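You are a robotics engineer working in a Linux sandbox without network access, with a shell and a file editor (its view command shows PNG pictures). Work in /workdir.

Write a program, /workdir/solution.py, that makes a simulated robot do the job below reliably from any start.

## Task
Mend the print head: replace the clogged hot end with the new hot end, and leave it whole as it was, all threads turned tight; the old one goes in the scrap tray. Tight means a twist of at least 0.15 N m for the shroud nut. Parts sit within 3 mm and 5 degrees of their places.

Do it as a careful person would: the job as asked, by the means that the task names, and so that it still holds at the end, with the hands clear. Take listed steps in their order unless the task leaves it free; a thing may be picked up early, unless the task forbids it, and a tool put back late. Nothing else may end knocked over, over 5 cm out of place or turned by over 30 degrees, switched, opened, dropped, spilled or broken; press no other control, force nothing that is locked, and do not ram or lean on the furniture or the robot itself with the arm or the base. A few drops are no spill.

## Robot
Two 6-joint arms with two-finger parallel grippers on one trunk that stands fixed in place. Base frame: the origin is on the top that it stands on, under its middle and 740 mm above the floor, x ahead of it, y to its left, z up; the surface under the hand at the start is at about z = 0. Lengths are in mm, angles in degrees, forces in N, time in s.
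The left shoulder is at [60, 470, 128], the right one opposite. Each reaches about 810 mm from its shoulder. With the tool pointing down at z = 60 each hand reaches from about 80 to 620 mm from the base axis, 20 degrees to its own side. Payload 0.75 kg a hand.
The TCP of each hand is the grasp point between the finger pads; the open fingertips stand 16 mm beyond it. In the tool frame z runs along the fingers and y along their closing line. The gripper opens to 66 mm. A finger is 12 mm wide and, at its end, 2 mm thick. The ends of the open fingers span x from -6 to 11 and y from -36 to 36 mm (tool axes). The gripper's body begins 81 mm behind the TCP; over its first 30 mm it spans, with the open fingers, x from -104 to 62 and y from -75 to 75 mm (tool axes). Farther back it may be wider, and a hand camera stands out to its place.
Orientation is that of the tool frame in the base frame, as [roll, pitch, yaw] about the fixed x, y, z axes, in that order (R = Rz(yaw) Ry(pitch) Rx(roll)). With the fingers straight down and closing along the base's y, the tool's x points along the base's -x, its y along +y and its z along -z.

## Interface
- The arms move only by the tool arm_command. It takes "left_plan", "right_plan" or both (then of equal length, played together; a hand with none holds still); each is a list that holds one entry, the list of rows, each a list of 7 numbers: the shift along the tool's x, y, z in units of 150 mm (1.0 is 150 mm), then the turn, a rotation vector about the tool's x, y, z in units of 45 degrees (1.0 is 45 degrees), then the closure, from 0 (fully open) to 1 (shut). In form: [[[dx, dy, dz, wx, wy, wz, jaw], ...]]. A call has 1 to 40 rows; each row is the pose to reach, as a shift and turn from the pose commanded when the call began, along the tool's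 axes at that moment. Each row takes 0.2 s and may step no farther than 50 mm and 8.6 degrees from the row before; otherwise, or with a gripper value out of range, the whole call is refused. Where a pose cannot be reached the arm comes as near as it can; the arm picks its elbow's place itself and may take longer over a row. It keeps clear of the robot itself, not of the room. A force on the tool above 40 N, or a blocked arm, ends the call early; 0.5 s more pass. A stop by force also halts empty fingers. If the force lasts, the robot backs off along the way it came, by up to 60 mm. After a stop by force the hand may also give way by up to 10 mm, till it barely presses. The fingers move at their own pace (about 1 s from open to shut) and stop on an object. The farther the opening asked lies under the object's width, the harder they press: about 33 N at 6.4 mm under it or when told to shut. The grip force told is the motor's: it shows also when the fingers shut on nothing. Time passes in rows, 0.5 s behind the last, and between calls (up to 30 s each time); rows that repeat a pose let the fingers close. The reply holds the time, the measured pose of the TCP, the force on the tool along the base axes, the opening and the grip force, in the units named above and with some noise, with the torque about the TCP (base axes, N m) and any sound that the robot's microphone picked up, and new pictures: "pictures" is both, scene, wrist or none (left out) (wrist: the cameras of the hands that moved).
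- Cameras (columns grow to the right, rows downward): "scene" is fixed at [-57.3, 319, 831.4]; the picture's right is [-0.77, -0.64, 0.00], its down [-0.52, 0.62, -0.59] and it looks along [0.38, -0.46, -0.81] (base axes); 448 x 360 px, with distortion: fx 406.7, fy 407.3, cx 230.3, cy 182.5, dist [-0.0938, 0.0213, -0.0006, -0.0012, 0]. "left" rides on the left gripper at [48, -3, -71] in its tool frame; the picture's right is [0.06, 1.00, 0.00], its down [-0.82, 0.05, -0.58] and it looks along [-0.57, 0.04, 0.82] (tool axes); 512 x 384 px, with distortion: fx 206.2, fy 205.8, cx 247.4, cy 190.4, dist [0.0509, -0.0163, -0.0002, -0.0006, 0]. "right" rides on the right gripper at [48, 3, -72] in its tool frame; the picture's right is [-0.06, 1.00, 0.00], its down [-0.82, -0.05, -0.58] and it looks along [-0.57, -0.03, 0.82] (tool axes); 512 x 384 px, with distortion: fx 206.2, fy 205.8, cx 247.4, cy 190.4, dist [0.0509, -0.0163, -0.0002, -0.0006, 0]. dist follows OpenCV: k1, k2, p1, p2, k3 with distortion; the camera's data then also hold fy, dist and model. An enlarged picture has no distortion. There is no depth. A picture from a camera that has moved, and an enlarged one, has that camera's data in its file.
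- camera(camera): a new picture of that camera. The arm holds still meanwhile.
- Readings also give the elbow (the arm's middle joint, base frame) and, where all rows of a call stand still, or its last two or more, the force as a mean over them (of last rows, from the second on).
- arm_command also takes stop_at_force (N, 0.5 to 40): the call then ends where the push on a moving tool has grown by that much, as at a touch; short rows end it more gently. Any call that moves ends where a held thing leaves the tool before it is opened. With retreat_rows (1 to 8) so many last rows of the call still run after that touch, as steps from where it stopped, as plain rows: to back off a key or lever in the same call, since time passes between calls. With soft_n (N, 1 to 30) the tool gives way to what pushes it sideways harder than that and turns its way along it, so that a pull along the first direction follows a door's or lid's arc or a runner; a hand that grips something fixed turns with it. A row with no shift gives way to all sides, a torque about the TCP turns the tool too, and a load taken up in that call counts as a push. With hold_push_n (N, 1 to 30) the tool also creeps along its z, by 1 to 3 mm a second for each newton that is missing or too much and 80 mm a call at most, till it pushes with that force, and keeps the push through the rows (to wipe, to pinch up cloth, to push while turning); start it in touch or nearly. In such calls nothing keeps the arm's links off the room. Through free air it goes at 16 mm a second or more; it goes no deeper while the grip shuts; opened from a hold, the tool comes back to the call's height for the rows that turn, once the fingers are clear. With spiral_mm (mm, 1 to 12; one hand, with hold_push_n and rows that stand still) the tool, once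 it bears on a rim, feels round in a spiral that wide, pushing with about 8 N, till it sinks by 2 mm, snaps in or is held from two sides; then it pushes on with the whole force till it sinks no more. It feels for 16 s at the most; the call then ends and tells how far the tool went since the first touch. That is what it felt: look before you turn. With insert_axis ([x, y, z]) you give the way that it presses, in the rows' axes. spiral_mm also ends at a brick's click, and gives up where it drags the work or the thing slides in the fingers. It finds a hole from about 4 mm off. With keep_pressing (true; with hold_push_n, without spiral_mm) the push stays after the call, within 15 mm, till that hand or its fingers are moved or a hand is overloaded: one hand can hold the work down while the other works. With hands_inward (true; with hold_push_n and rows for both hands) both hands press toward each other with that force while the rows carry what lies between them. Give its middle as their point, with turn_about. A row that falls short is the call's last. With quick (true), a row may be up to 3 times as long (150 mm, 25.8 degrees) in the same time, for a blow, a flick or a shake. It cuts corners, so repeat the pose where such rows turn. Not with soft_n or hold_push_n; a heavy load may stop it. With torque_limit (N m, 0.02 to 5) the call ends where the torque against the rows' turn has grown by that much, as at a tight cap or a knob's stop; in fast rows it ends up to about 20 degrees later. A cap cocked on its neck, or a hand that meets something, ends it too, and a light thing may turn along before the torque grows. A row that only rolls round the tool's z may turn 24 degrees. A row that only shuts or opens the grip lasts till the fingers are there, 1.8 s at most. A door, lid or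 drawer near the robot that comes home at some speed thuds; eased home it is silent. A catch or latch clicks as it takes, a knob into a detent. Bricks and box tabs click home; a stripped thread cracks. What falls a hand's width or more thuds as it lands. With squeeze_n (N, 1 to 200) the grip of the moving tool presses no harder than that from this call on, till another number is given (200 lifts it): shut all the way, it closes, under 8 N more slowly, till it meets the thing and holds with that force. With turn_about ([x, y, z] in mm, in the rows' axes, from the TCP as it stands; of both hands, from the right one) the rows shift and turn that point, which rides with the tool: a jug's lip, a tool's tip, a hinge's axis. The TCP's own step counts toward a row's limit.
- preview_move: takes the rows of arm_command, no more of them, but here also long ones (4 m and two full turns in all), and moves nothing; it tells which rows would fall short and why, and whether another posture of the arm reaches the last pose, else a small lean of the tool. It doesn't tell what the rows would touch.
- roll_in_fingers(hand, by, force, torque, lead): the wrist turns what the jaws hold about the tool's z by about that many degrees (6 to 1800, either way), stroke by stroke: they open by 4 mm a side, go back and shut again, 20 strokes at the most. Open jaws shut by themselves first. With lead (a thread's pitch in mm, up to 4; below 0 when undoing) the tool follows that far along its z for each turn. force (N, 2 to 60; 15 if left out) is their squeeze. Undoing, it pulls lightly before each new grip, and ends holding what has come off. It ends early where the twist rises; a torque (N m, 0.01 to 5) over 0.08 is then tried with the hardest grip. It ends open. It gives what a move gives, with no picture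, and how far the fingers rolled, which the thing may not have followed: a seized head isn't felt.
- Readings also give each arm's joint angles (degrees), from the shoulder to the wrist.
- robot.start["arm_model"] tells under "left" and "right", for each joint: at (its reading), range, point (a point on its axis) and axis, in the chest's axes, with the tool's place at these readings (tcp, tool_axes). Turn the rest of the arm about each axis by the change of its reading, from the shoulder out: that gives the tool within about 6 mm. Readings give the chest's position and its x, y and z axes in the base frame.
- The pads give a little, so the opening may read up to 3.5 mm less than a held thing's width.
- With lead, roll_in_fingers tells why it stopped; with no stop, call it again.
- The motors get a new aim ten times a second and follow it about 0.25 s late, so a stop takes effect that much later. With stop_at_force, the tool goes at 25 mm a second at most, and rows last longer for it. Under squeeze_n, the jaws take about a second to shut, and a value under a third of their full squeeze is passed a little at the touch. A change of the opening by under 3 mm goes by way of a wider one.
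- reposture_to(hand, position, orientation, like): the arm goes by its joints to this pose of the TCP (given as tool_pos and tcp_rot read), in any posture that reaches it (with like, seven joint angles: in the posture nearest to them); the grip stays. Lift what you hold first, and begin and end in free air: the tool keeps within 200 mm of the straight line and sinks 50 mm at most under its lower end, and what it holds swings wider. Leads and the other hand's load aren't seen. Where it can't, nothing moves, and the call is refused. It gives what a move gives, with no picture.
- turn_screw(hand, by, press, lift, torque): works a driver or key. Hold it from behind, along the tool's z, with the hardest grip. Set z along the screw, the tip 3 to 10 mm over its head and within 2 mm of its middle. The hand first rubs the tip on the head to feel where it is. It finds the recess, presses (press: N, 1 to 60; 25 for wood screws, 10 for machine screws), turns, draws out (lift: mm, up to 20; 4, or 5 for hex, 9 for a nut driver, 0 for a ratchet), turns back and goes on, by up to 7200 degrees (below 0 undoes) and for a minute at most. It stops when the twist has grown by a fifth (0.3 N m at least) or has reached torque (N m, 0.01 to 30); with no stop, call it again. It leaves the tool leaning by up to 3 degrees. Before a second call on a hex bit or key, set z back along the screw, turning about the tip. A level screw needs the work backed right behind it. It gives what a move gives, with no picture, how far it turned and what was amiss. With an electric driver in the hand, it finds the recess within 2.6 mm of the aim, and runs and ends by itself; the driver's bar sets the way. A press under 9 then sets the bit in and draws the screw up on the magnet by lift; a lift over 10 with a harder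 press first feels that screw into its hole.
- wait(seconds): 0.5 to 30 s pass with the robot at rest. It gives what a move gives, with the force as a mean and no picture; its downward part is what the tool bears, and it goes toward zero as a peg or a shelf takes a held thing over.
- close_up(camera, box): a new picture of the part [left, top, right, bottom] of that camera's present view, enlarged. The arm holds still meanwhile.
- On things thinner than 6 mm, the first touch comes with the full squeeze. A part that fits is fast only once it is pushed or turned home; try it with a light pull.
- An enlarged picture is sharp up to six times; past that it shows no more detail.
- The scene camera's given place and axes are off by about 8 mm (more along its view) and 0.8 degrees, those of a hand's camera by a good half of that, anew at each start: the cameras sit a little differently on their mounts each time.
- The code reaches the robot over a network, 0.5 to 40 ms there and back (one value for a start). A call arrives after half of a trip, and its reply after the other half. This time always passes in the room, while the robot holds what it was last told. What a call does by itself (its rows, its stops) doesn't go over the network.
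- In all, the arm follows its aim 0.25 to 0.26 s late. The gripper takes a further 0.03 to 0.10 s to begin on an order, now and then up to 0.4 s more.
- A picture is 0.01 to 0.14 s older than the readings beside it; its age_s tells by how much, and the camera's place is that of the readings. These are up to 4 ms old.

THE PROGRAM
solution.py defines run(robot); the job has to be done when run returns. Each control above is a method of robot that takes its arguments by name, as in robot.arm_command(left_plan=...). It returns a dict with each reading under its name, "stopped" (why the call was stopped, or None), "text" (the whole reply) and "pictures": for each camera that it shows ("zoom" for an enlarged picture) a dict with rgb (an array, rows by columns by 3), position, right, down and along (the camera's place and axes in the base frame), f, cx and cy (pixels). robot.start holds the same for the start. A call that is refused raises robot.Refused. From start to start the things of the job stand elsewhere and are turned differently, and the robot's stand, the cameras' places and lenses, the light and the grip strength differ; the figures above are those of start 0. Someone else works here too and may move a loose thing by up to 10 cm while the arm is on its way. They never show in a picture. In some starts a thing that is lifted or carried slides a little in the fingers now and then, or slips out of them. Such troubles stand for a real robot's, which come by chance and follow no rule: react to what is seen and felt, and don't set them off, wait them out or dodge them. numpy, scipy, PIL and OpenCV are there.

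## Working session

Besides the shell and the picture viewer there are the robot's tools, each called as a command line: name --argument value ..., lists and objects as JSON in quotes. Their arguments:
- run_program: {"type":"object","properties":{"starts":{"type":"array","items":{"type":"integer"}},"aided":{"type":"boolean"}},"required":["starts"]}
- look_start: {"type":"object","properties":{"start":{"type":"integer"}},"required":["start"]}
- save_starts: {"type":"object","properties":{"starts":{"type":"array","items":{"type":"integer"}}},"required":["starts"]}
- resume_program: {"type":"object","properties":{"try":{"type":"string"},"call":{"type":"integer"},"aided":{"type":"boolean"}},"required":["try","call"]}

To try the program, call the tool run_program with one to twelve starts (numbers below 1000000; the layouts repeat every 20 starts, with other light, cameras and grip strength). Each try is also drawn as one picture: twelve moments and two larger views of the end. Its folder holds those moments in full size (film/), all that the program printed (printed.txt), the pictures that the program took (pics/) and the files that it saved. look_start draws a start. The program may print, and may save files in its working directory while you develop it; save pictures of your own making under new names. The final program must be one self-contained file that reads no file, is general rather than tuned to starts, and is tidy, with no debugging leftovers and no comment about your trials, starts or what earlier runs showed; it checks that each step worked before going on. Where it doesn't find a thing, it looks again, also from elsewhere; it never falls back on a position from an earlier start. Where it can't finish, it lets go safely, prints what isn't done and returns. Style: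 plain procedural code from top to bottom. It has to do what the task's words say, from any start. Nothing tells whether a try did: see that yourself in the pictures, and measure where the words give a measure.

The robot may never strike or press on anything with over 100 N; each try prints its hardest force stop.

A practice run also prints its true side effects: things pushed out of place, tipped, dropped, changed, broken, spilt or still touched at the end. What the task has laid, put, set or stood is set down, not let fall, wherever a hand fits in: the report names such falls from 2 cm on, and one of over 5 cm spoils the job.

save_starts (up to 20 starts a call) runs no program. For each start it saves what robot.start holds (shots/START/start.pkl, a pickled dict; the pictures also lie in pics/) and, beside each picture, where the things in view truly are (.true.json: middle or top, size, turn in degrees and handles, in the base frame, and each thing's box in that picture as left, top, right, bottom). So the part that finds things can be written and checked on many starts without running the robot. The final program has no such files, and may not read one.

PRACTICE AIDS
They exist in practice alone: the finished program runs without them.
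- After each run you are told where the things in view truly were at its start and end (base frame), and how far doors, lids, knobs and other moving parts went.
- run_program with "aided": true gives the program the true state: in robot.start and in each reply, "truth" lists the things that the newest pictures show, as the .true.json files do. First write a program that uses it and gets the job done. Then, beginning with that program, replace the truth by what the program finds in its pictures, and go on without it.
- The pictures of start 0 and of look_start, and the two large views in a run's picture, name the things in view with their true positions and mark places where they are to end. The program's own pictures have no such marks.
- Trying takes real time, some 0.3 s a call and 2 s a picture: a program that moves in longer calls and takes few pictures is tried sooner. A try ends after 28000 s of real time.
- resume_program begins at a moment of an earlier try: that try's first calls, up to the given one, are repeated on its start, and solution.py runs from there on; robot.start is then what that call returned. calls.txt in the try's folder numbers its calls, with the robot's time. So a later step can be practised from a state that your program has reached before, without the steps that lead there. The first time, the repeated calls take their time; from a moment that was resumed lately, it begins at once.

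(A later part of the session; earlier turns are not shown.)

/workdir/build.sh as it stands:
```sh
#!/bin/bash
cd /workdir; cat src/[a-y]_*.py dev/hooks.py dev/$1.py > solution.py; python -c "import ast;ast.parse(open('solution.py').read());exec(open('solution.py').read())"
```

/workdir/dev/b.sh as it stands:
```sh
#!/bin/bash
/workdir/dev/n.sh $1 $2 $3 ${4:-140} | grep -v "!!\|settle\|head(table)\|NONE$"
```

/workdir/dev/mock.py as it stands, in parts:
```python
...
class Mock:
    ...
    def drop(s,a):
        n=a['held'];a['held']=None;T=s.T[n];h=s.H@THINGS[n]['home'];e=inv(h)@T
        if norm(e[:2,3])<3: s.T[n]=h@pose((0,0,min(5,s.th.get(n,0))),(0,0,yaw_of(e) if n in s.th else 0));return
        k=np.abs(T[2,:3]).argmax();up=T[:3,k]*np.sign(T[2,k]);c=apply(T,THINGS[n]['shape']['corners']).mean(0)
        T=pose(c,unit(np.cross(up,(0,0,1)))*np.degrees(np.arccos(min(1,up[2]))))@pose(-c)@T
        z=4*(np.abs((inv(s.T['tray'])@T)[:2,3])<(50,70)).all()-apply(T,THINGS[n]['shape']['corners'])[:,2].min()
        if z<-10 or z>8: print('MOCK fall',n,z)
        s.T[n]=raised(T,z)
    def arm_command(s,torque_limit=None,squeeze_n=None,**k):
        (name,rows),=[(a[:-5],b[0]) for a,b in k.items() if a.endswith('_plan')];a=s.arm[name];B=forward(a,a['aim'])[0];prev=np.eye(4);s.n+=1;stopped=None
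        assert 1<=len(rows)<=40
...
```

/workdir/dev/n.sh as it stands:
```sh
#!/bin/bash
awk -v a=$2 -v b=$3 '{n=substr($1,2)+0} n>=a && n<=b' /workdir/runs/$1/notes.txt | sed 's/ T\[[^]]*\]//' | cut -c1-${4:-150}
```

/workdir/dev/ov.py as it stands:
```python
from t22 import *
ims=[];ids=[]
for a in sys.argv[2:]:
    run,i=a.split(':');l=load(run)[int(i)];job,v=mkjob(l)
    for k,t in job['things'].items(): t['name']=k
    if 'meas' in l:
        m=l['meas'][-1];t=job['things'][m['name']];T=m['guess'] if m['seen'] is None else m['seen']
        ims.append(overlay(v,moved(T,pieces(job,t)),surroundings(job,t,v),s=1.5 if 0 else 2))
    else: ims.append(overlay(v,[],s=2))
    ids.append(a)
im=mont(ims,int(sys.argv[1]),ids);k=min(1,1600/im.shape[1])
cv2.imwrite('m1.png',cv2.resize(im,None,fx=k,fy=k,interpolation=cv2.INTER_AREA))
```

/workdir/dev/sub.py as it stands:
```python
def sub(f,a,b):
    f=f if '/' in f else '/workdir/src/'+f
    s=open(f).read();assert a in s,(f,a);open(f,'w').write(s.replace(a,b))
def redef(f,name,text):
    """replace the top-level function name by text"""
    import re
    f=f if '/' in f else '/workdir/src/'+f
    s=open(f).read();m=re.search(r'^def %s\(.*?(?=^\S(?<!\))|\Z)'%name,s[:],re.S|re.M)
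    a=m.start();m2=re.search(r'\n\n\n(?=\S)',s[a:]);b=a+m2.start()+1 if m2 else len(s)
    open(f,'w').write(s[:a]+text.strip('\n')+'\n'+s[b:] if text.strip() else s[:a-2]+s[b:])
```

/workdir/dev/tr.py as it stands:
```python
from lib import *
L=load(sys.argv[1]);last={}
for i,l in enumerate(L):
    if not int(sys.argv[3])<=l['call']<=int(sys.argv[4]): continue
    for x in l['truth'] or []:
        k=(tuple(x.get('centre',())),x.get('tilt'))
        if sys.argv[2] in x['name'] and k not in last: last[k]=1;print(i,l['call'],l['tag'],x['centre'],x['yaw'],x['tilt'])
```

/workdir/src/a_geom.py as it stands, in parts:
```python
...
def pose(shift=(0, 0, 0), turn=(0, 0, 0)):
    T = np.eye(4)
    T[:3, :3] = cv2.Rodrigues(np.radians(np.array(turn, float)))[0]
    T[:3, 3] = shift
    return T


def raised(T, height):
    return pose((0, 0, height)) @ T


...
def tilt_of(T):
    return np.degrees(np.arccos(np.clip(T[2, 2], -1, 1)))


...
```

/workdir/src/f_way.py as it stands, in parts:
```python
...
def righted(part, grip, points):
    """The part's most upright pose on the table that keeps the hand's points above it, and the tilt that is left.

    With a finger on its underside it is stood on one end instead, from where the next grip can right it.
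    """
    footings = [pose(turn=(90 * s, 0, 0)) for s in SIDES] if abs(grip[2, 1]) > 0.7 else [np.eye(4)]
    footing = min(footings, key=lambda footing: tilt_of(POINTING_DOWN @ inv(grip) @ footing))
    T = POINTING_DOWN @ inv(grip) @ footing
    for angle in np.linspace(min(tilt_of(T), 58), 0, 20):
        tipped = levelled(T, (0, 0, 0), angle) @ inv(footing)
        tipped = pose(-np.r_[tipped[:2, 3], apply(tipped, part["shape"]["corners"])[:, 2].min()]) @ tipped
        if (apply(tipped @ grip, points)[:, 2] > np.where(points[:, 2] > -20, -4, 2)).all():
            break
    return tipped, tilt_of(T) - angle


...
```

View /workdir/dev/m1.png

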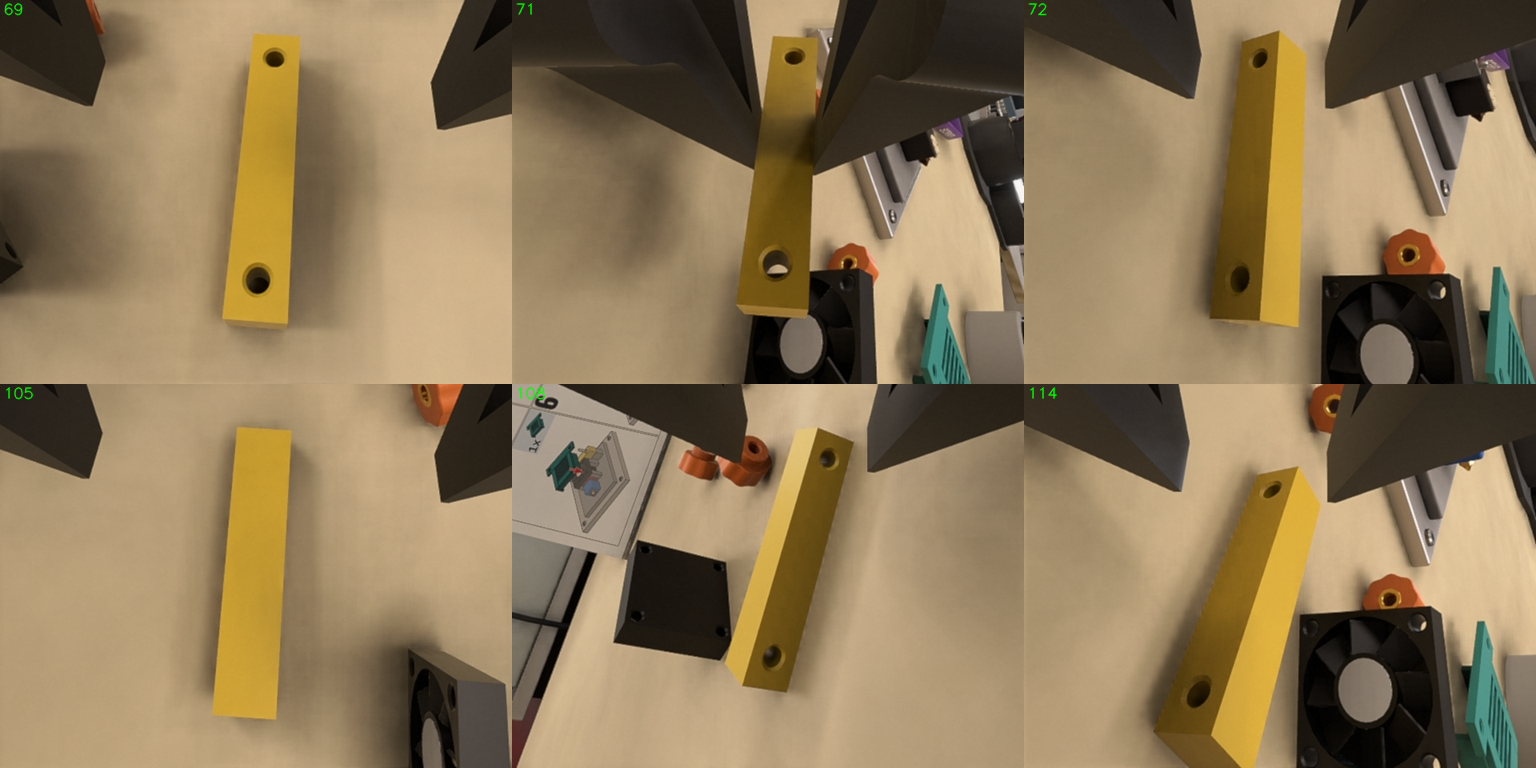

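```bash
cd /workdir/dev; python - <<'E'
from sub import *
sub('f_way.py','''    return tipped, tilt_of(T) - angle
''','''    return tipped, tilt_of(T) - angle + tilt_of(footing)
''')
sub('f_way.py','and the tilt that is left.','and the turn that is left to do.')
sub('/workdir/dev/mock.py',"""        s.T[n]=raised(T,z)
""","""        s.T[n]=raised(T,z)
        if n=='clamp' and T[2,2]<-.9: s.T[n]=s.T[n]@pose((0,0,15.9),(0,180,0))
""")
E
cd ..; ./build.sh x12; cd dev; (timeout 400 python mock.py 0 > /tmp/m0.txt 2>&1 &  timeout 400 python mock.py 5 > /tmp/m5.txt 2>&1; wait); tail -n 5 /tmp/m0.txt /tmp/m5.txt;  grep -h "=== .* clamp" /tmp/mock[05]/notes.txt | cut -c1-150 | head -30
```

```text
==> /tmp/m0.txt <==
Setback: the fingers missed the clamp.
The print head is mended.
mock 0 t 1087 calls 448 {'left nut': 0.0, 'right nut': 0.0, 'shroud': 0.0, 'fan': 0.0, 'clamp': 0.0, 'clogged hot end': 281.5, 'new hot end': 0.0} in tray [-0.18  0.11  3.9 ] {'left nut': 0, 'right nut': 0}

==> /tmp/m5.txt <==
Setback: the fingers missed the clamp.
The print head is mended.
mock 5 t 1064 calls 438 {'left nut': 0.0, 'right nut': 0.0, 'shroud': 0.0, 'fan': 0.0, 'clamp': 0.0, 'clogged hot end': 271.9, 'new hot end': 0.0} in tray [-0.12 -0.02  3.9 ] {'left nut': 0, 'right nut': 0}
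[220 384s] pick_up === left clamp on left [ 3.6  0.2 23.5] [-127.3 -127.2    0.1]
[227 395s] set_down === left clamp on table [279.7 239.7  -0.1] [  0.   -0.  -45.1]
[234 404s] pick_up === left clamp on left [ 3.8 -0.  23.4] [-127.3 -127.2    0.1]
[243 417s] set_down === left clamp on table [239.3 228.9  -1.6] [-0.   0.  45.6]
[339 577s] pick_up === left clamp on left [ 2.8 -8.1 11.8] [-76.9  55.8  55.8]
[347 592s] set_down === left clamp on None [249.8 209.7  33.9] [89.9 24.4 45.3]
[359 611s] pick_up === left clamp on left [ 8.7 -0.1 17.9] [-100.8 -100.9   41.8]
[366 625s] set_down === left clamp on table [265.  239.9  -0. ] [  0.    0.  -45.2]
[373 635s] pick_up === left clamp on left [ 3.3 -0.3 23.6] [-127.2 -127.3   -0.1]
[390 662s] mount === left clamp on head [ 0.  -0.1 -0.2] [ 0.1 -0.  -0. ]
[221 385s] pick_up === left clamp on left [ 3.6 -0.2 24.1] [-127.2 -127.3    0.1]
[228 397s] set_down === left clamp on table [115.1 239.8   0. ] [-0.  -0.  45.1]
[235 405s] pick_up === left clamp on left [ 3.6  0.1 23.4] [-127.3 -127.3    0. ]
[245 423s] set_down === left clamp on astray [ 96.  266.2  -1.5] [   6.9    3.6 -134.1]
[313 536s] pick_up === left clamp on left [ 3.1 -7.9 12. ] [-73.3  62.6  62.6]
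[320 550s] set_down === left clamp on astray [115.3 224.8  32.4] [  -1.1 -126.9 -127. ]
[327 564s] pick_up === left clamp on left [-3.9  0.2 15.5] [-88.7  88.7 -54.3]
[336 578s] set_down === left clamp on table [102.6 239.7  -0.2] [ 0.   0.  90.5]
[344 593s] pick_up === left clamp on left [ 3.5  0.2 23.6] [127.3 127.2  -0.1]
[361 622s] mount === left clamp on head [ 0.  -0.1 -0.2] [-0.1 -0.1 -0. ]
```

run_program --starts '[0,5,9,14]' --aided true

```text
start 0: the program ran to its end; ended at 1327 s after 595 calls; force stops 12, the hardest at 62 N; side effects: none; picture: runs/024_start0/film.png
truly, at the start (base frame, mm): new hot end middle [399.0, -24.0, 11.0], turned 178.0 degrees; neck clamp middle [307.0, 60.0, 43.0], turned -90.0 degrees; cooling fan middle [279.0, 60.0, 46.0], turned -90.0 degrees; fan shroud middle [282.0, 60.0, 46.0], turned -90.0 degrees; shroud nut middle [307.0, 89.0, 62.0], turned -90.0 degrees; shroud nut middle [307.0, 31.0, 62.0], turned -90.0 degrees; clogged hot end middle [275.0, 60.0, 29.0], turned -90.0 degrees; scrap top [252.0, -220.0, 4.0], turned -117.0 degrees; scrap tray middle [252.0, -220.0, 12.0], turned -117.0 degrees; leaflet middle [566.0, 5.0, 133.0], turned -94.0 degrees
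truly, at the end (base frame, mm): new hot end middle [275.0, 60.0, 29.0], turned -90.0 degrees; neck clamp middle [307.0, 60.0, 43.0], turned -90.0 degrees; cooling fan middle [279.0, 60.0, 46.0], turned -90.0 degrees; fan shroud middle [157.0, 227.0, 9.0], turned -35.0 degrees; shroud nut middle [172.0, 151.0, 11.0], turned -73.0 degrees; shroud nut middle [294.0, 172.0, 11.0], turned 163.0 degrees; clogged hot end middle [250.0, -217.0, 15.0], turned -117.0 degrees; scrap top [253.0, -220.0, 4.0], turned -117.0 degrees; scrap tray middle [253.0, -220.0, 12.0], turned -117.0 degrees
Setback: the shroud lies elsewhere now.
Setback: the shroud isn't where it was.
Setback: stopped in row 5 (left hand): the force on the tool passed its limit at 46 N (the readings are from after the stop); the commanded pose is now the measured one.
Setback: stopped in row 7 (left hand): the force on the tool passed its limit at 52 N (the readings are from after the stop); the commanded pose is now the measured one.
Setback: stopped in row 5 (left hand): the force on the tool passed its limit at 46 N (the readings are from after the stop); the commanded pose is now the measured one.
Setback: stopped in row 7 (left hand): the force on the tool passed its limit at 47 N (the readings are from after the stop); the commanded pose is now the measured one.
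Setback: the shroud isn't where it was.
Setback: stopped in row 10 (left hand): the force on the tool passed its limit at 62 N (the readings are from after the stop); the commanded pose is now the measured one.
Setback: stopped in row 4 (left hand): the force on the tool passed its limit at 45 N (the readings are from after the stop); the commanded pose is now the measured one.
Setback: stopped in row 6 (left hand): the force on the tool passed its limit at 51 N (the readings are from after the stop); the commanded pose is now the measured one.
Setback: stopped in row 5 (left hand): the force on the tool passed its limit at 42 N (the readings are from after the stop); the commanded pose is now the measured one.
Setback: stopped in row 8 (left hand): the force on the tool passed its limit at 53 N (the readings are from after the stop); the commanded pose is now the measured one.
Setback: the shroud lies elsewhere now.
Setback: the shroud isn't where it was.
Setback: stopped in row 4 (left hand): the force on the tool passed its limit at 48 N (the readings are from after the stop); the commanded pose is now the measured one.
Setback: stopped in row 5 (left hand): the force on the tool passed its limit at 45 N (the readings are from after the stop); the commanded pose is now the measured one.
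Setback: the shroud isn't where it was.
Setback: stopped in row 4 (left hand): the force on the tool passed its limit at 49 N (the readings are from after the stop); the commanded pose is now the measured one.
Setback: the shroud lies elsewhere now.
Setback: the shroud isn't where it was.
Not done: fit the shroud; tighten the left nut; tighten the right nut; check the tray.

start 5: the program ran to its end; ended at 1307 s after 694 calls; force stops 1, the hardest at 48 N; side effects: none; picture: runs/024_start5/film.png
truly, at the start (base frame, mm): new hot end middle [195.0, -86.0, 11.0], turned -82.0 degrees; neck clamp middle [207.0, 60.0, 43.0], turned -90.0 degrees; cooling fan middle [179.0, 60.0, 46.0], turned -90.0 degrees; fan shroud middle [182.0, 60.0, 46.0], turned -90.0 degrees; shroud nut middle [207.0, 89.0, 62.0], turned -90.0 degrees; shroud nut middle [207.0, 31.0, 62.0], turned -90.0 degrees; clogged hot end middle [175.0, 60.0, 29.0], turned -90.0 degrees; scrap top [30.0, -167.0, 4.0], turned 147.0 degrees; leaflet middle [400.0, 5.0, 133.0], turned -94.0 degrees; scrap tray middle [30.0, -167.0, 12.0], turned 147.0 degrees
truly, at the end (base frame, mm): new hot end middle [175.0, 60.0, 29.0], turned -90.0 degrees; neck clamp middle [207.0, 60.0, 43.0], turned -90.0 degrees; cooling fan middle [179.0, 60.0, 46.0], turned -90.0 degrees; fan shroud middle [183.0, 60.0, 46.0], turned -90.0 degrees; shroud nut middle [207.0, 89.0, 62.0], turned 64.0 degrees; shroud nut middle [207.0, 31.0, 62.0], turned 46.0 degrees; clogged hot end middle [27.0, -169.0, 15.0], turned -33.0 degrees; scrap top [30.0, -166.0, 4.0], turned 147.0 degrees; scrap tray middle [30.0, -166.0, 12.0], turned 147.0 degrees; leaflet middle [400.0, 5.0, 133.0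], turned -94.0 degrees
Setback: stopped in row 1 (left hand): the force on the tool passed its limit at 48 N (the readings are from after the stop); the commanded pose is now the measured one.
Setback: the left nut lies elsewhere now.
The print head is mended.

start 9: the program ran to its end; ended at 1664 s after 756 calls; force stops 11, the hardest at 47 N; side effects: none; picture: runs/024_start9/film.png
truly, at the start (base frame, mm): new hot end middle [294.0, -63.0, 11.0], turned 96.0 degrees; neck clamp middle [307.0, 60.0, 43.0], turned -90.0 degrees; cooling fan middle [279.0, 60.0, 46.0], turned -90.0 degrees; fan shroud middle [282.0, 60.0, 46.0], turned -90.0 degrees; shroud nut middle [307.0, 89.0, 62.0], turned -90.0 degrees; shroud nut middle [307.0, 31.0, 62.0], turned -90.0 degrees; clogged hot end middle [275.0, 60.0, 29.0], turned -90.0 degrees; scrap top [226.0, -215.0, 4.0], turned -116.0 degrees; scrap tray middle [226.0, -215.0, 12.0], turned -116.0 degrees; leaflet middle [581.0, -48.0, 133.0], turned -91.0 degrees
truly, at the end (base frame, mm): new hot end middle [275.0, 60.0, 29.0], turned -90.0 degrees; neck clamp middle [307.0, 60.0, 43.0], turned -90.0 degrees; cooling fan middle [279.0, 60.0, 46.0], turned -90.0 degrees; fan shroud middle [129.0, 123.0, 9.0], turned -90.0 degrees; shroud nut middle [292.0, 181.0, 7.0], turned 14.0 degrees; shroud nut middle [221.0, 171.0, 11.0], turned 120.0 degrees; clogged hot end middle [223.0, -214.0, 15.0], turned -115.0 degrees; scrap top [227.0, -215.0, 4.0], turned -116.0 degrees; scrap tray middle [227.0, -215.0, 12.0], turned -116.0 degrees
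Setback: the left arm fell short.
Setback: the clogged hot end lies elsewhere now.
Setback: stopped in row 8 (left hand): the force on the tool passed its limit at 40 N (the readings are from after the stop); the commanded pose is now the measured one.
Setback: the shroud lies elsewhere now.
Setback: the shroud isn't where it was.
Setback: the shroud isn't where it was.
Setback: the shroud lies elsewhere now.
Setback: stopped in row 5 (left hand): the force on the tool passed its limit at 41 N (the readings are from after the stop); the commanded pose is now the measured one.
Setback: stopped in row 4 (left hand): the force on the tool passed its limit at 43 N (the readings are from after the stop); the commanded pose is now the measured one.
Setback: stopped in row 7 (left hand): the force on the tool passed its limit at 42 N (the readings are from after the stop); the commanded pose is now the measured one.
Setback: stopped in row 5 (left hand): the force on the tool passed its limit at 47 N (the readings are from after the stop); the commanded pose is now the measured one.
Setback: stopped in row 7 (left hand): the force on the tool passed its limit at 44 N (the readings are from after the stop); the commanded pose is now the measured one.
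Setback: stopped in row 5 (left hand): the force on the tool passed its limit at 41 N (the readings are from after the stop); the commanded pose is now the measured one.
Setback: the shroud isn't where it was.
Setback: the shroud isn't where it was.
Setback: the shroud isn't where it was.
Setback: the shroud isn't where it was.
Setback: the shroud isn't where it was.
Setback: the shroud lies elsewhere now.
Setback: stopped in row 5 (left hand): the force on the tool passed its limit at 45 N (the readings are from after the stop); the commanded pose is now the measured one.
Setback: stopped in row 5 (left hand): the force on the tool passed its limit at 42 N (the readings are from after the stop); the commanded pose is now the measured one.
Setback: stopped in row 4 (left hand): the force on the tool passed its limit at 42 N (the readings are from after the stop); the commanded pose is now the measured one.
Setback: stopped in row 7 (left hand): the force on the tool passed its limit at 42 N (the readings are from after the stop); the commanded pose is now the measured one.
Not done: fit the shroud; tighten the left nut; tighten the right nut; check the tray.

start 14: the program ran to its end; ended at 1376 s after 700 calls; force stops 2, the hardest at 44 N; side effects: none; picture: runs/024_start14/film.png
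truly, at the start (base frame, mm): new hot end middle [318.0, -69.0, 11.0], turned 37.0 degrees; neck clamp middle [307.0, 60.0, 43.0], turned -90.0 degrees; cooling fan middle [279.0, 60.0, 46.0], turned -90.0 degrees; fan shroud middle [282.0, 60.0, 46.0], turned -90.0 degrees; shroud nut middle [307.0, 89.0, 62.0], turned -90.0 degrees; shroud nut middle [307.0, 31.0, 62.0], turned -90.0 degrees; clogged hot end middle [275.0, 60.0, 29.0], turned -90.0 degrees; scrap top [182.0, -85.0, 4.0], turned -173.0 degrees; scrap tray middle [182.0, -85.0, 12.0], turned -173.0 degrees; leaflet middle [566.0, 61.0, 133.0], turned -93.0 degrees
truly, at the end (base frame, mm): new hot end middle [275.0, 60.0, 29.0], turned -90.0 degrees; neck clamp middle [307.0, 60.0, 43.0], turned -90.0 degrees; cooling fan middle [279.0, 60.0, 46.0], turned -90.0 degrees; fan shroud middle [282.0, 60.0, 46.0], turned -90.0 degrees; shroud nut middle [307.0, 89.0, 62.0], turned -56.0 degrees; shroud nut middle [307.0, 31.0, 62.0], turned -73.0 degrees; clogged hot end middle [184.0, -87.0, 15.0], turned 6.0 degrees; scrap top [182.0, -85.0, 4.0], turned -173.0 degrees; scrap tray middle [182.0, -85.0, 12.0], turned -173.0 degrees
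Setback: stopped in row 7 (left hand): the force on the tool passed its limit at 41 N (the readings are from after the stop); the commanded pose is now the measured one.
Setback: the right nut lies elsewhere now.
Setback: stopped in row 7 (left hand): the force on the tool passed its limit at 44 N (the readings are from after the stop); the commanded pose is now the measured one.
The print head is mended.
```

```bash
cd /workdir; for s in 0 5 9 14; do echo == $s; grep "DEVFLIP over\|=== .* \(clamp\|shroud\)\|SOUND" runs/024_start$s/notes.txt | grep -v "pick_up" | cut -c1-125; done; grep "CHECK" runs/024_start0/notes.txt | tail -2
```

```text
== 0
[105 229s] PRINT DEVFLIP over astray 94.0 [([307.0, 89.0, 62.0], -90.0, 0), ([294.0, 172.0, 11.0], 163.0, 90)]
[163 352s] PRINT DEVFLIP over astray 91.0 [([172.0, 151.0, 11.0], -73.0, 90), ([294.0, 172.0, 11.0], 163.0, 90)]
[180 396s] set_down === left shroud on table [219.4 209.1   0.2] [-0.   0.  44.1]
[197 430s] set_down === left shroud on astray [226.2 202.1 -14.8] [  -1.7    0.5 -130.3]
[197 430s] PRINT DEVFLIP over astray 1.0 [([227.0, 205.0, 9.0], -38.0, 180), ([172.0, 151.0, 11.0], -73.0, 90), ([294.0, 172.
[229 509s] PRINT DEVFLIP over astray 92.0 [([128.0, 137.0, 20.0], 180.0, 90), ([227.0, 205.0, 9.0], -38.0, 180)]
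[247 540s] set_down === left clamp on table [160.6  58.7  -0.3] [ 0.  0. -1.]
[264 565s] set_down === left clamp on table [262.1 240.4   0.9] [-0.   0.  44.8]
[264 565s] PRINT DEVFLIP over table 0.0 [([259.0, 243.0, 8.0], -44.0, 0)]
[393 799s] mount === left clamp on head [ 0.4 -0.6 -0.2] [-0.   0.  -0.1]
== 5
[119 252s] PRINT DEVFLIP over astray 92.0 [([207.0, 89.0, 62.0], -90.0, 0), ([169.0, 168.0, 11.0], 147.0, 90)]
[174 368s] PRINT DEVFLIP over astray 90.0 [([117.0, 187.0, 11.0], -88.0, 90), ([169.0, 168.0, 11.0], 147.0, 90)]
[191 411s] set_down === left shroud on table [205.3 238.5  -1.1] [-0. -0. 46.]
[207 440s] set_down === left shroud on table [139.8 197.4   0.5] [-0.  -0.  48.8]
[207 440s] PRINT DEVFLIP over table 0.0 [([145.0, 199.0, 9.0], -43.0, 0), ([111.0, 134.0, 11.0], 96.0, 90), ([169.0, 168.0, 1
[238 498s] PRINT DEVFLIP over astray 92.0 [([171.0, 272.0, 20.0], -44.0, 90), ([145.0, 199.0, 9.0], -43.0, 0)]
[257 528s] set_down === left clamp on table [102.1 268.3  -1.2] [ 0.  -0.   1.5]
[276 556s] set_down === left clamp on table [190.4 296.5   1. ] [-0.   0.  47.1]
[276 556s] PRINT DEVFLIP over table 0.0 [([198.0, 299.0, 8.0], -45.0, 0)]
[370 704s] mount === left clamp on head [ 0.2 -0.8 -0. ] [ 0.7  0.3 -0.1]
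[446 841s] set_down === left shroud on table [201.  239.8  -0.5] [-0.   0.  48.2]
[475 884s] mount === left shroud on head [ 0.3 -0.4 -0.3] [-0.1 -1.   0.1]
== 9
[104 221s] PRINT DEVFLIP over astray 93.0 [([307.0, 89.0, 62.0], -90.0, 0), ([221.0, 171.0, 11.0], 120.0, 90)]
[151 322s] SOUND ach, approached as far as the arm can: row 22 (row 22: joint 5 at its end (1 is at the shoulder); short by 5
[151 322s] PRINT DEVFLIP over left 93.0 [([181.0, 75.0, 112.0], -33.0, 92), ([221.0, 171.0, 11.0], 120.0, 90)]
[176 369s] set_down === left shroud on table [130.7 119.6   0. ] [-0.  -0.  -0.3]
[195 409s] set_down === left shroud on astray [146.3 132.   39.9] [  -4.6 -123.5   -1.4]
[195 409s] PRINT DEVFLIP over astray 124.0 [([138.0, 135.0, 33.0], -93.0, 123), ([292.0, 181.0, 7.0], 14.0, 0), ([221.0, 171.
[235 493s] PRINT DEVFLIP over astray 90.0 [([230.0, 228.0, 20.0], 43.0, 90), ([117.0, 137.0, 9.0], -93.0, 180)]
[255 531s] set_down === left clamp on table [309.4 239.   -0.1] [-0.   0.  44.4]
[273 556s] set_down === left clamp on table [261.2 253.6   0.2] [-0.   0.  45.7]
[273 556s] PRINT DEVFLIP over table 0.0 [([257.0, 256.0, 8.0], -44.0, 0)]
[407 813s] mount === left clamp on head [0.  0.3 0. ] [ 0.5 -0.1  0.1]
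[512 1066s] set_down === left shroud on astray [130.3 119.  -12.7] [  0.1  -0.7 176.9]
[529 1096s] set_down === left shroud on astray [131.4 120.  -13.9] [  3.7   1.3 177.4]
[547 1132s] set_down === left shroud on astray [130.4 120.  -13. ] [  0.2  -1.3 177.5]
[573 1188s] set_down === left shroud on astray [129.7 120.  -12.7] [  0.   -0.9 178.2]
[590 1218s] set_down === left shroud on astray [130.9 119.7 -13.6] [  3.5   1.1 178.6]
[713 1569s] set_down === left shroud on astray [131.3 120.3 -12.7] [ -0.1  -1.4 179.3]
[747 1638s] set_down === left shroud on astray [130.1 121.3 -13. ] [  0.3  -2.  179.6]
== 14
[106 231s] PRINT DEVFLIP over astray 94.0 [([307.0, 89.0, 62.0], -97.0, 0), ([293.0, 171.0, 11.0], 161.0, 90)]
[162 351s] PRINT DEVFLIP over astray 93.0 [([183.0, 167.0, 11.0], -77.0, 90), ([293.0, 171.0, 11.0], 161.0, 90)]
[179 384s] set_down === left shroud on table [116.8 133.4  -0.8] [-0.  -0.  -0.7]
[186 398s] PRINT DEVFLIP over table 0.0 [([107.0, 132.0, 15.0], -88.0, 34), ([183.0, 167.0, 11.0], -77.0, 90), ([293.0, 171.0
[225 468s] PRINT DEVFLIP over astray 91.0 [([243.0, 182.0, 20.0], -4.0, 90), ([98.0, 132.0, 9.0], -89.0, 0)]
[245 502s] set_down === left clamp on table [310.1 237.8   0.6] [-0.   0.  44.8]
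[263 528s] set_down === left clamp on table [265.3 240.    1.6] [-0.   0.  45.7]
[263 528s] PRINT DEVFLIP over table 0.0 [([259.0, 244.0, 8.0], -44.0, 0)]
[381 737s] mount === left clamp on head [-0.3  0.2 -0.2] [ 0.6  0.1 -0.1]
[461 880s] mount === left shroud on head [ 0.1 -0.3 -0.2] [ 0.  -1.2 -0. ]
[442 884s] CHECKPOINT bring shroud head
[593 1313s] CHECKPOINT withdraw 
```

```bash
cd /workdir; dev/b.sh 024_start14 179 187 130 | grep -v "None)"; grep -B9 "STOP.*force" runs/024_start5/notes.txt | cut -c1-150;  grep -B9 "STOP.*at 44" runs/024_start14/notes.txt | cut -c1-150
```

```text
[179 384s] measure #50 shroud(astray) 0.83 o0.94 -> [-0.4  0.4 -0.3] [ 0.2 -0.6 -0. ]
[179 384s] set_down === left shroud on table [116.8 133.4  -0.8] [-0.  -0.  -0.7]
[179 384s] PRINT DEVFLIP shroud
[180 389s] move l [185.6 131.4  60.7] [ 81.2   0.3 159.7] err [ 2.3 -1.2  0.4] 
[181 389s] measure #51 shroud(table) 0.88 o0.94 -> [0.1 0.3 1.5] [-0.2 -0.3 -0.2]
[182 391s] move l [161.1 131.8  45.9] [ 81.    0.2 159.7] err [ 0.2 -1.2  0.6] 
[183 391s] measure #52 shroud(table) 0.87 o0.91 -> [-0.1 -0.4 -0.3] [-0.2 -0.3  0.1]
[184 394s] move l [140.4 131.4  29.5] [ -80.7   -1.8 -158.6] err [15.7 -1.7 10.7] 
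[185 396s] move l [139.4 131.1  29.3] [ -80.6   -1.9 -158.3] err [14.7 -2.  10.5] 
[186 398s] STOP arm_command stopped in row 7 (left hand): the force on the tool passed its limit at 41 N (the readings are from af
[186 398s] PRINT DEVFLIP over table 0.0 [([107.0, 132.0, 15.0], -88.0, 34), ([183.0, 167.0, 11.0], -77.0, 90), ([293.0, 171.0, 11.
[186 398s] PRINT Setback: stopped in row 7 (left hand): the force on the tool passed its limit at 41 N (the readings are from afte
[187 401s] move l [131.1 130.2 108.5] [ -81.1   -1.2 -160.2] err [-7.8 -0.5 -6.5] F[1.1, -0.6, 0.6] op 65.7 ff 0.0
[187 401s] STEP True
[187 401s] CHECKPOINT bring fan table
[419 784s] CHECKPOINT bring shroud head
[420 789s] move l [139.4 195.3  72.6] [   0.3   -0.3 -130.7] err [1.6 0.2 1. ] 
[421 789s] measure #126 shroud(table) 0.58 0.84 o0.88 -> [ 4.1  1.8 -1.6] [ 0.2 -0.9 -0. ]
[422 792s] move l [140.1 199.6  42.2] [   0.    -0.5 -131.2] err [1.  0.1 0.2] 
[423 792s] measure #127 shroud(table) 0.82 o0.86 -> [ 0.  -0.1  0.1] [-0.2 -1.   0.3]
[424 794s] move l [149.2 192.6  34.8] [   0.2   -3.5 -129.9] err [ 9.9 -6.8 10.8] 
[425 795s] move l [148.1 192.7  35.1] [   0.1   -3.3 -129.8] err [ 8.9 -6.7 11.1] 
[426 797s] move l [146.6 192.5  35. ] [  -0.    -3.1 -130. ] err [ 7.3 -6.9 11. ] 
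[426 797s] settle err [ 7.6 -7.5 11.1] [-2.2 -1.   0.9]
[427 798s] STOP arm_command stopped in row 1 (left hand): the force on the tool passed its limit at 48 N (the readings are from after the 
[566 1076s] measure #159 right nut(None) 0.6 0.62 0.66 0.65 o0.91 -> [2.1 3.7 0.2] [-0.2  9.4  4.7]
[566 1076s] measure #159 right nut(None) 0.25 0.3 0.27 0.24 -> NONE
[566 1076s] measure #159 right nut(None) 0.2 0.18 0.38 0.37 -> NONE
[566 1076s] measure #159 right nut(None) 0.38 0.33 0.33 0.35 -> NONE
[566 1076s] measure #159 right nut(None) 0.52 0.6 0.63 0.65 o0.91 -> [-3.2 -2.4  0.9] [15.  15.3 -5.6]
[566 1076s] measure #159 right nut(None) 0.22 0.2 0.55 0.65 o0.91 -> [-4.5 -0.9  0.1] [-17.4 -16.7   4.7]
[566 1076s] measure #159 right nut(None) 0.21 0.34 0.34 0.3 -> NONE
[566 1076s] measure #159 right nut(None) 0.22 0.26 0.26 0.27 -> NONE
[566 1076s] measure #159 right nut(None) 0.26 0.29 0.29 0.25 -> NONE
[567 1090s] STOP arm_command stopped in row 7 (left hand): the force on the tool passed its limit at 44 N (the readings are from after the 
```

```bash
cd /workdir; dev/b.sh 024_start14 548 575 130 | grep -v "None)"; cd dev; python tr.py 024_start14 nut 545 580 | tail -12;  python ov.py 4 024_start14:155 024_start14:156 024_start14:157 024_start14:158
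```

```text
[550 1040s] roll 16 q6 165.3 [309.4  86.   74.4] [ -0.3   0.7 108.3] F[-1.6, 2.0, -1.1] op 32.5 ff 0.1
[552 1044s] STOP arm_command stopped in row 7 (left hand): the torque grew by the amount asked; the commanded pose is now the meas
[552 1044s] roll -20 q6 161.7 [309.3  87.3  74.8] [  0.    0.1 104.4] F[-1.0, 1.1, -0.4] op 20.5 ff 32.7
[554 1045s] measure #152 left nut(head) 0.93 o0.91 -> [-0.4 -0.3 -0. ] [0.2 0.  2.8]
[555 1045s] tighten === left left nut on head [ 0.  -0.1  0. ] [ 0.2  0.1 34.6]
[556 1048s] move l [309.2  88.3 108.6] [  0.1   0.1 104.1] err [ 0.1  1.  -0.6] 
[556 1048s] STEP True
[556 1048s] CHECKPOINT screw_down right nut
[557 1052s] move l [323.5 198.6  69.7] [-10.5  33.2  70.8] err [ 0.1 -0.5  1.4] 
[560 1052s] PRINT Setback: the right nut lies elsewhere now.
[561 1065s] move l [321.7 198.2 116.5] [-11.   33.4  70.7] err [-1.8 -0.4  1.5] F[0.3, -0.6, 0.1] op 65.5 ff 0.0
[563 1076s] move l [327.9 149.5  68.8] [-40.4 -19.2 136.7] err [-0.9 -1.8  2.4] 
[564 1076s] measure #157 right nut(astray) 0.81 o0.92 -> [-0.2  1.3  0.8] [ 1.2  0.1 -0.8]
[567 1090s] STOP arm_command stopped in row 7 (left hand): the force on the tool passed its limit at 44 N (the readings are from a
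[567 1090s] PRINT Setback: stopped in row 7 (left hand): the force on the tool passed its limit at 44 N (the readings are from aft
[568 1092s] move l [331.7 146.5 117.3] [-45.4 -37.8 130.1] err [-1.4 -0.1  2.3] F[-0.9, 1.6, 0.0] op 33.4 ff 0.1
[569 1097s] move l [338.  174.6  70.8] [-32.1  16.6 145.5] err [-1.6 -1.6 -1.3] 
[570 1097s] measure #160 right nut(astray) 0.66 0.77 0.66 0.75 o0.93 -> [-2.5  1.1 -0.8] [-0.5  0.8 13.1]
[575 1122s] move l [353.9 175.6  41.2] [-24.3  37.3 147.4] err [-1.7 -0.2 -0.7] 
150 547 sight_at [307.0, 89.0, 62.0] -55.0 0
150 547 sight_at [363.0, 158.0, 11.0] -122.0 90
```

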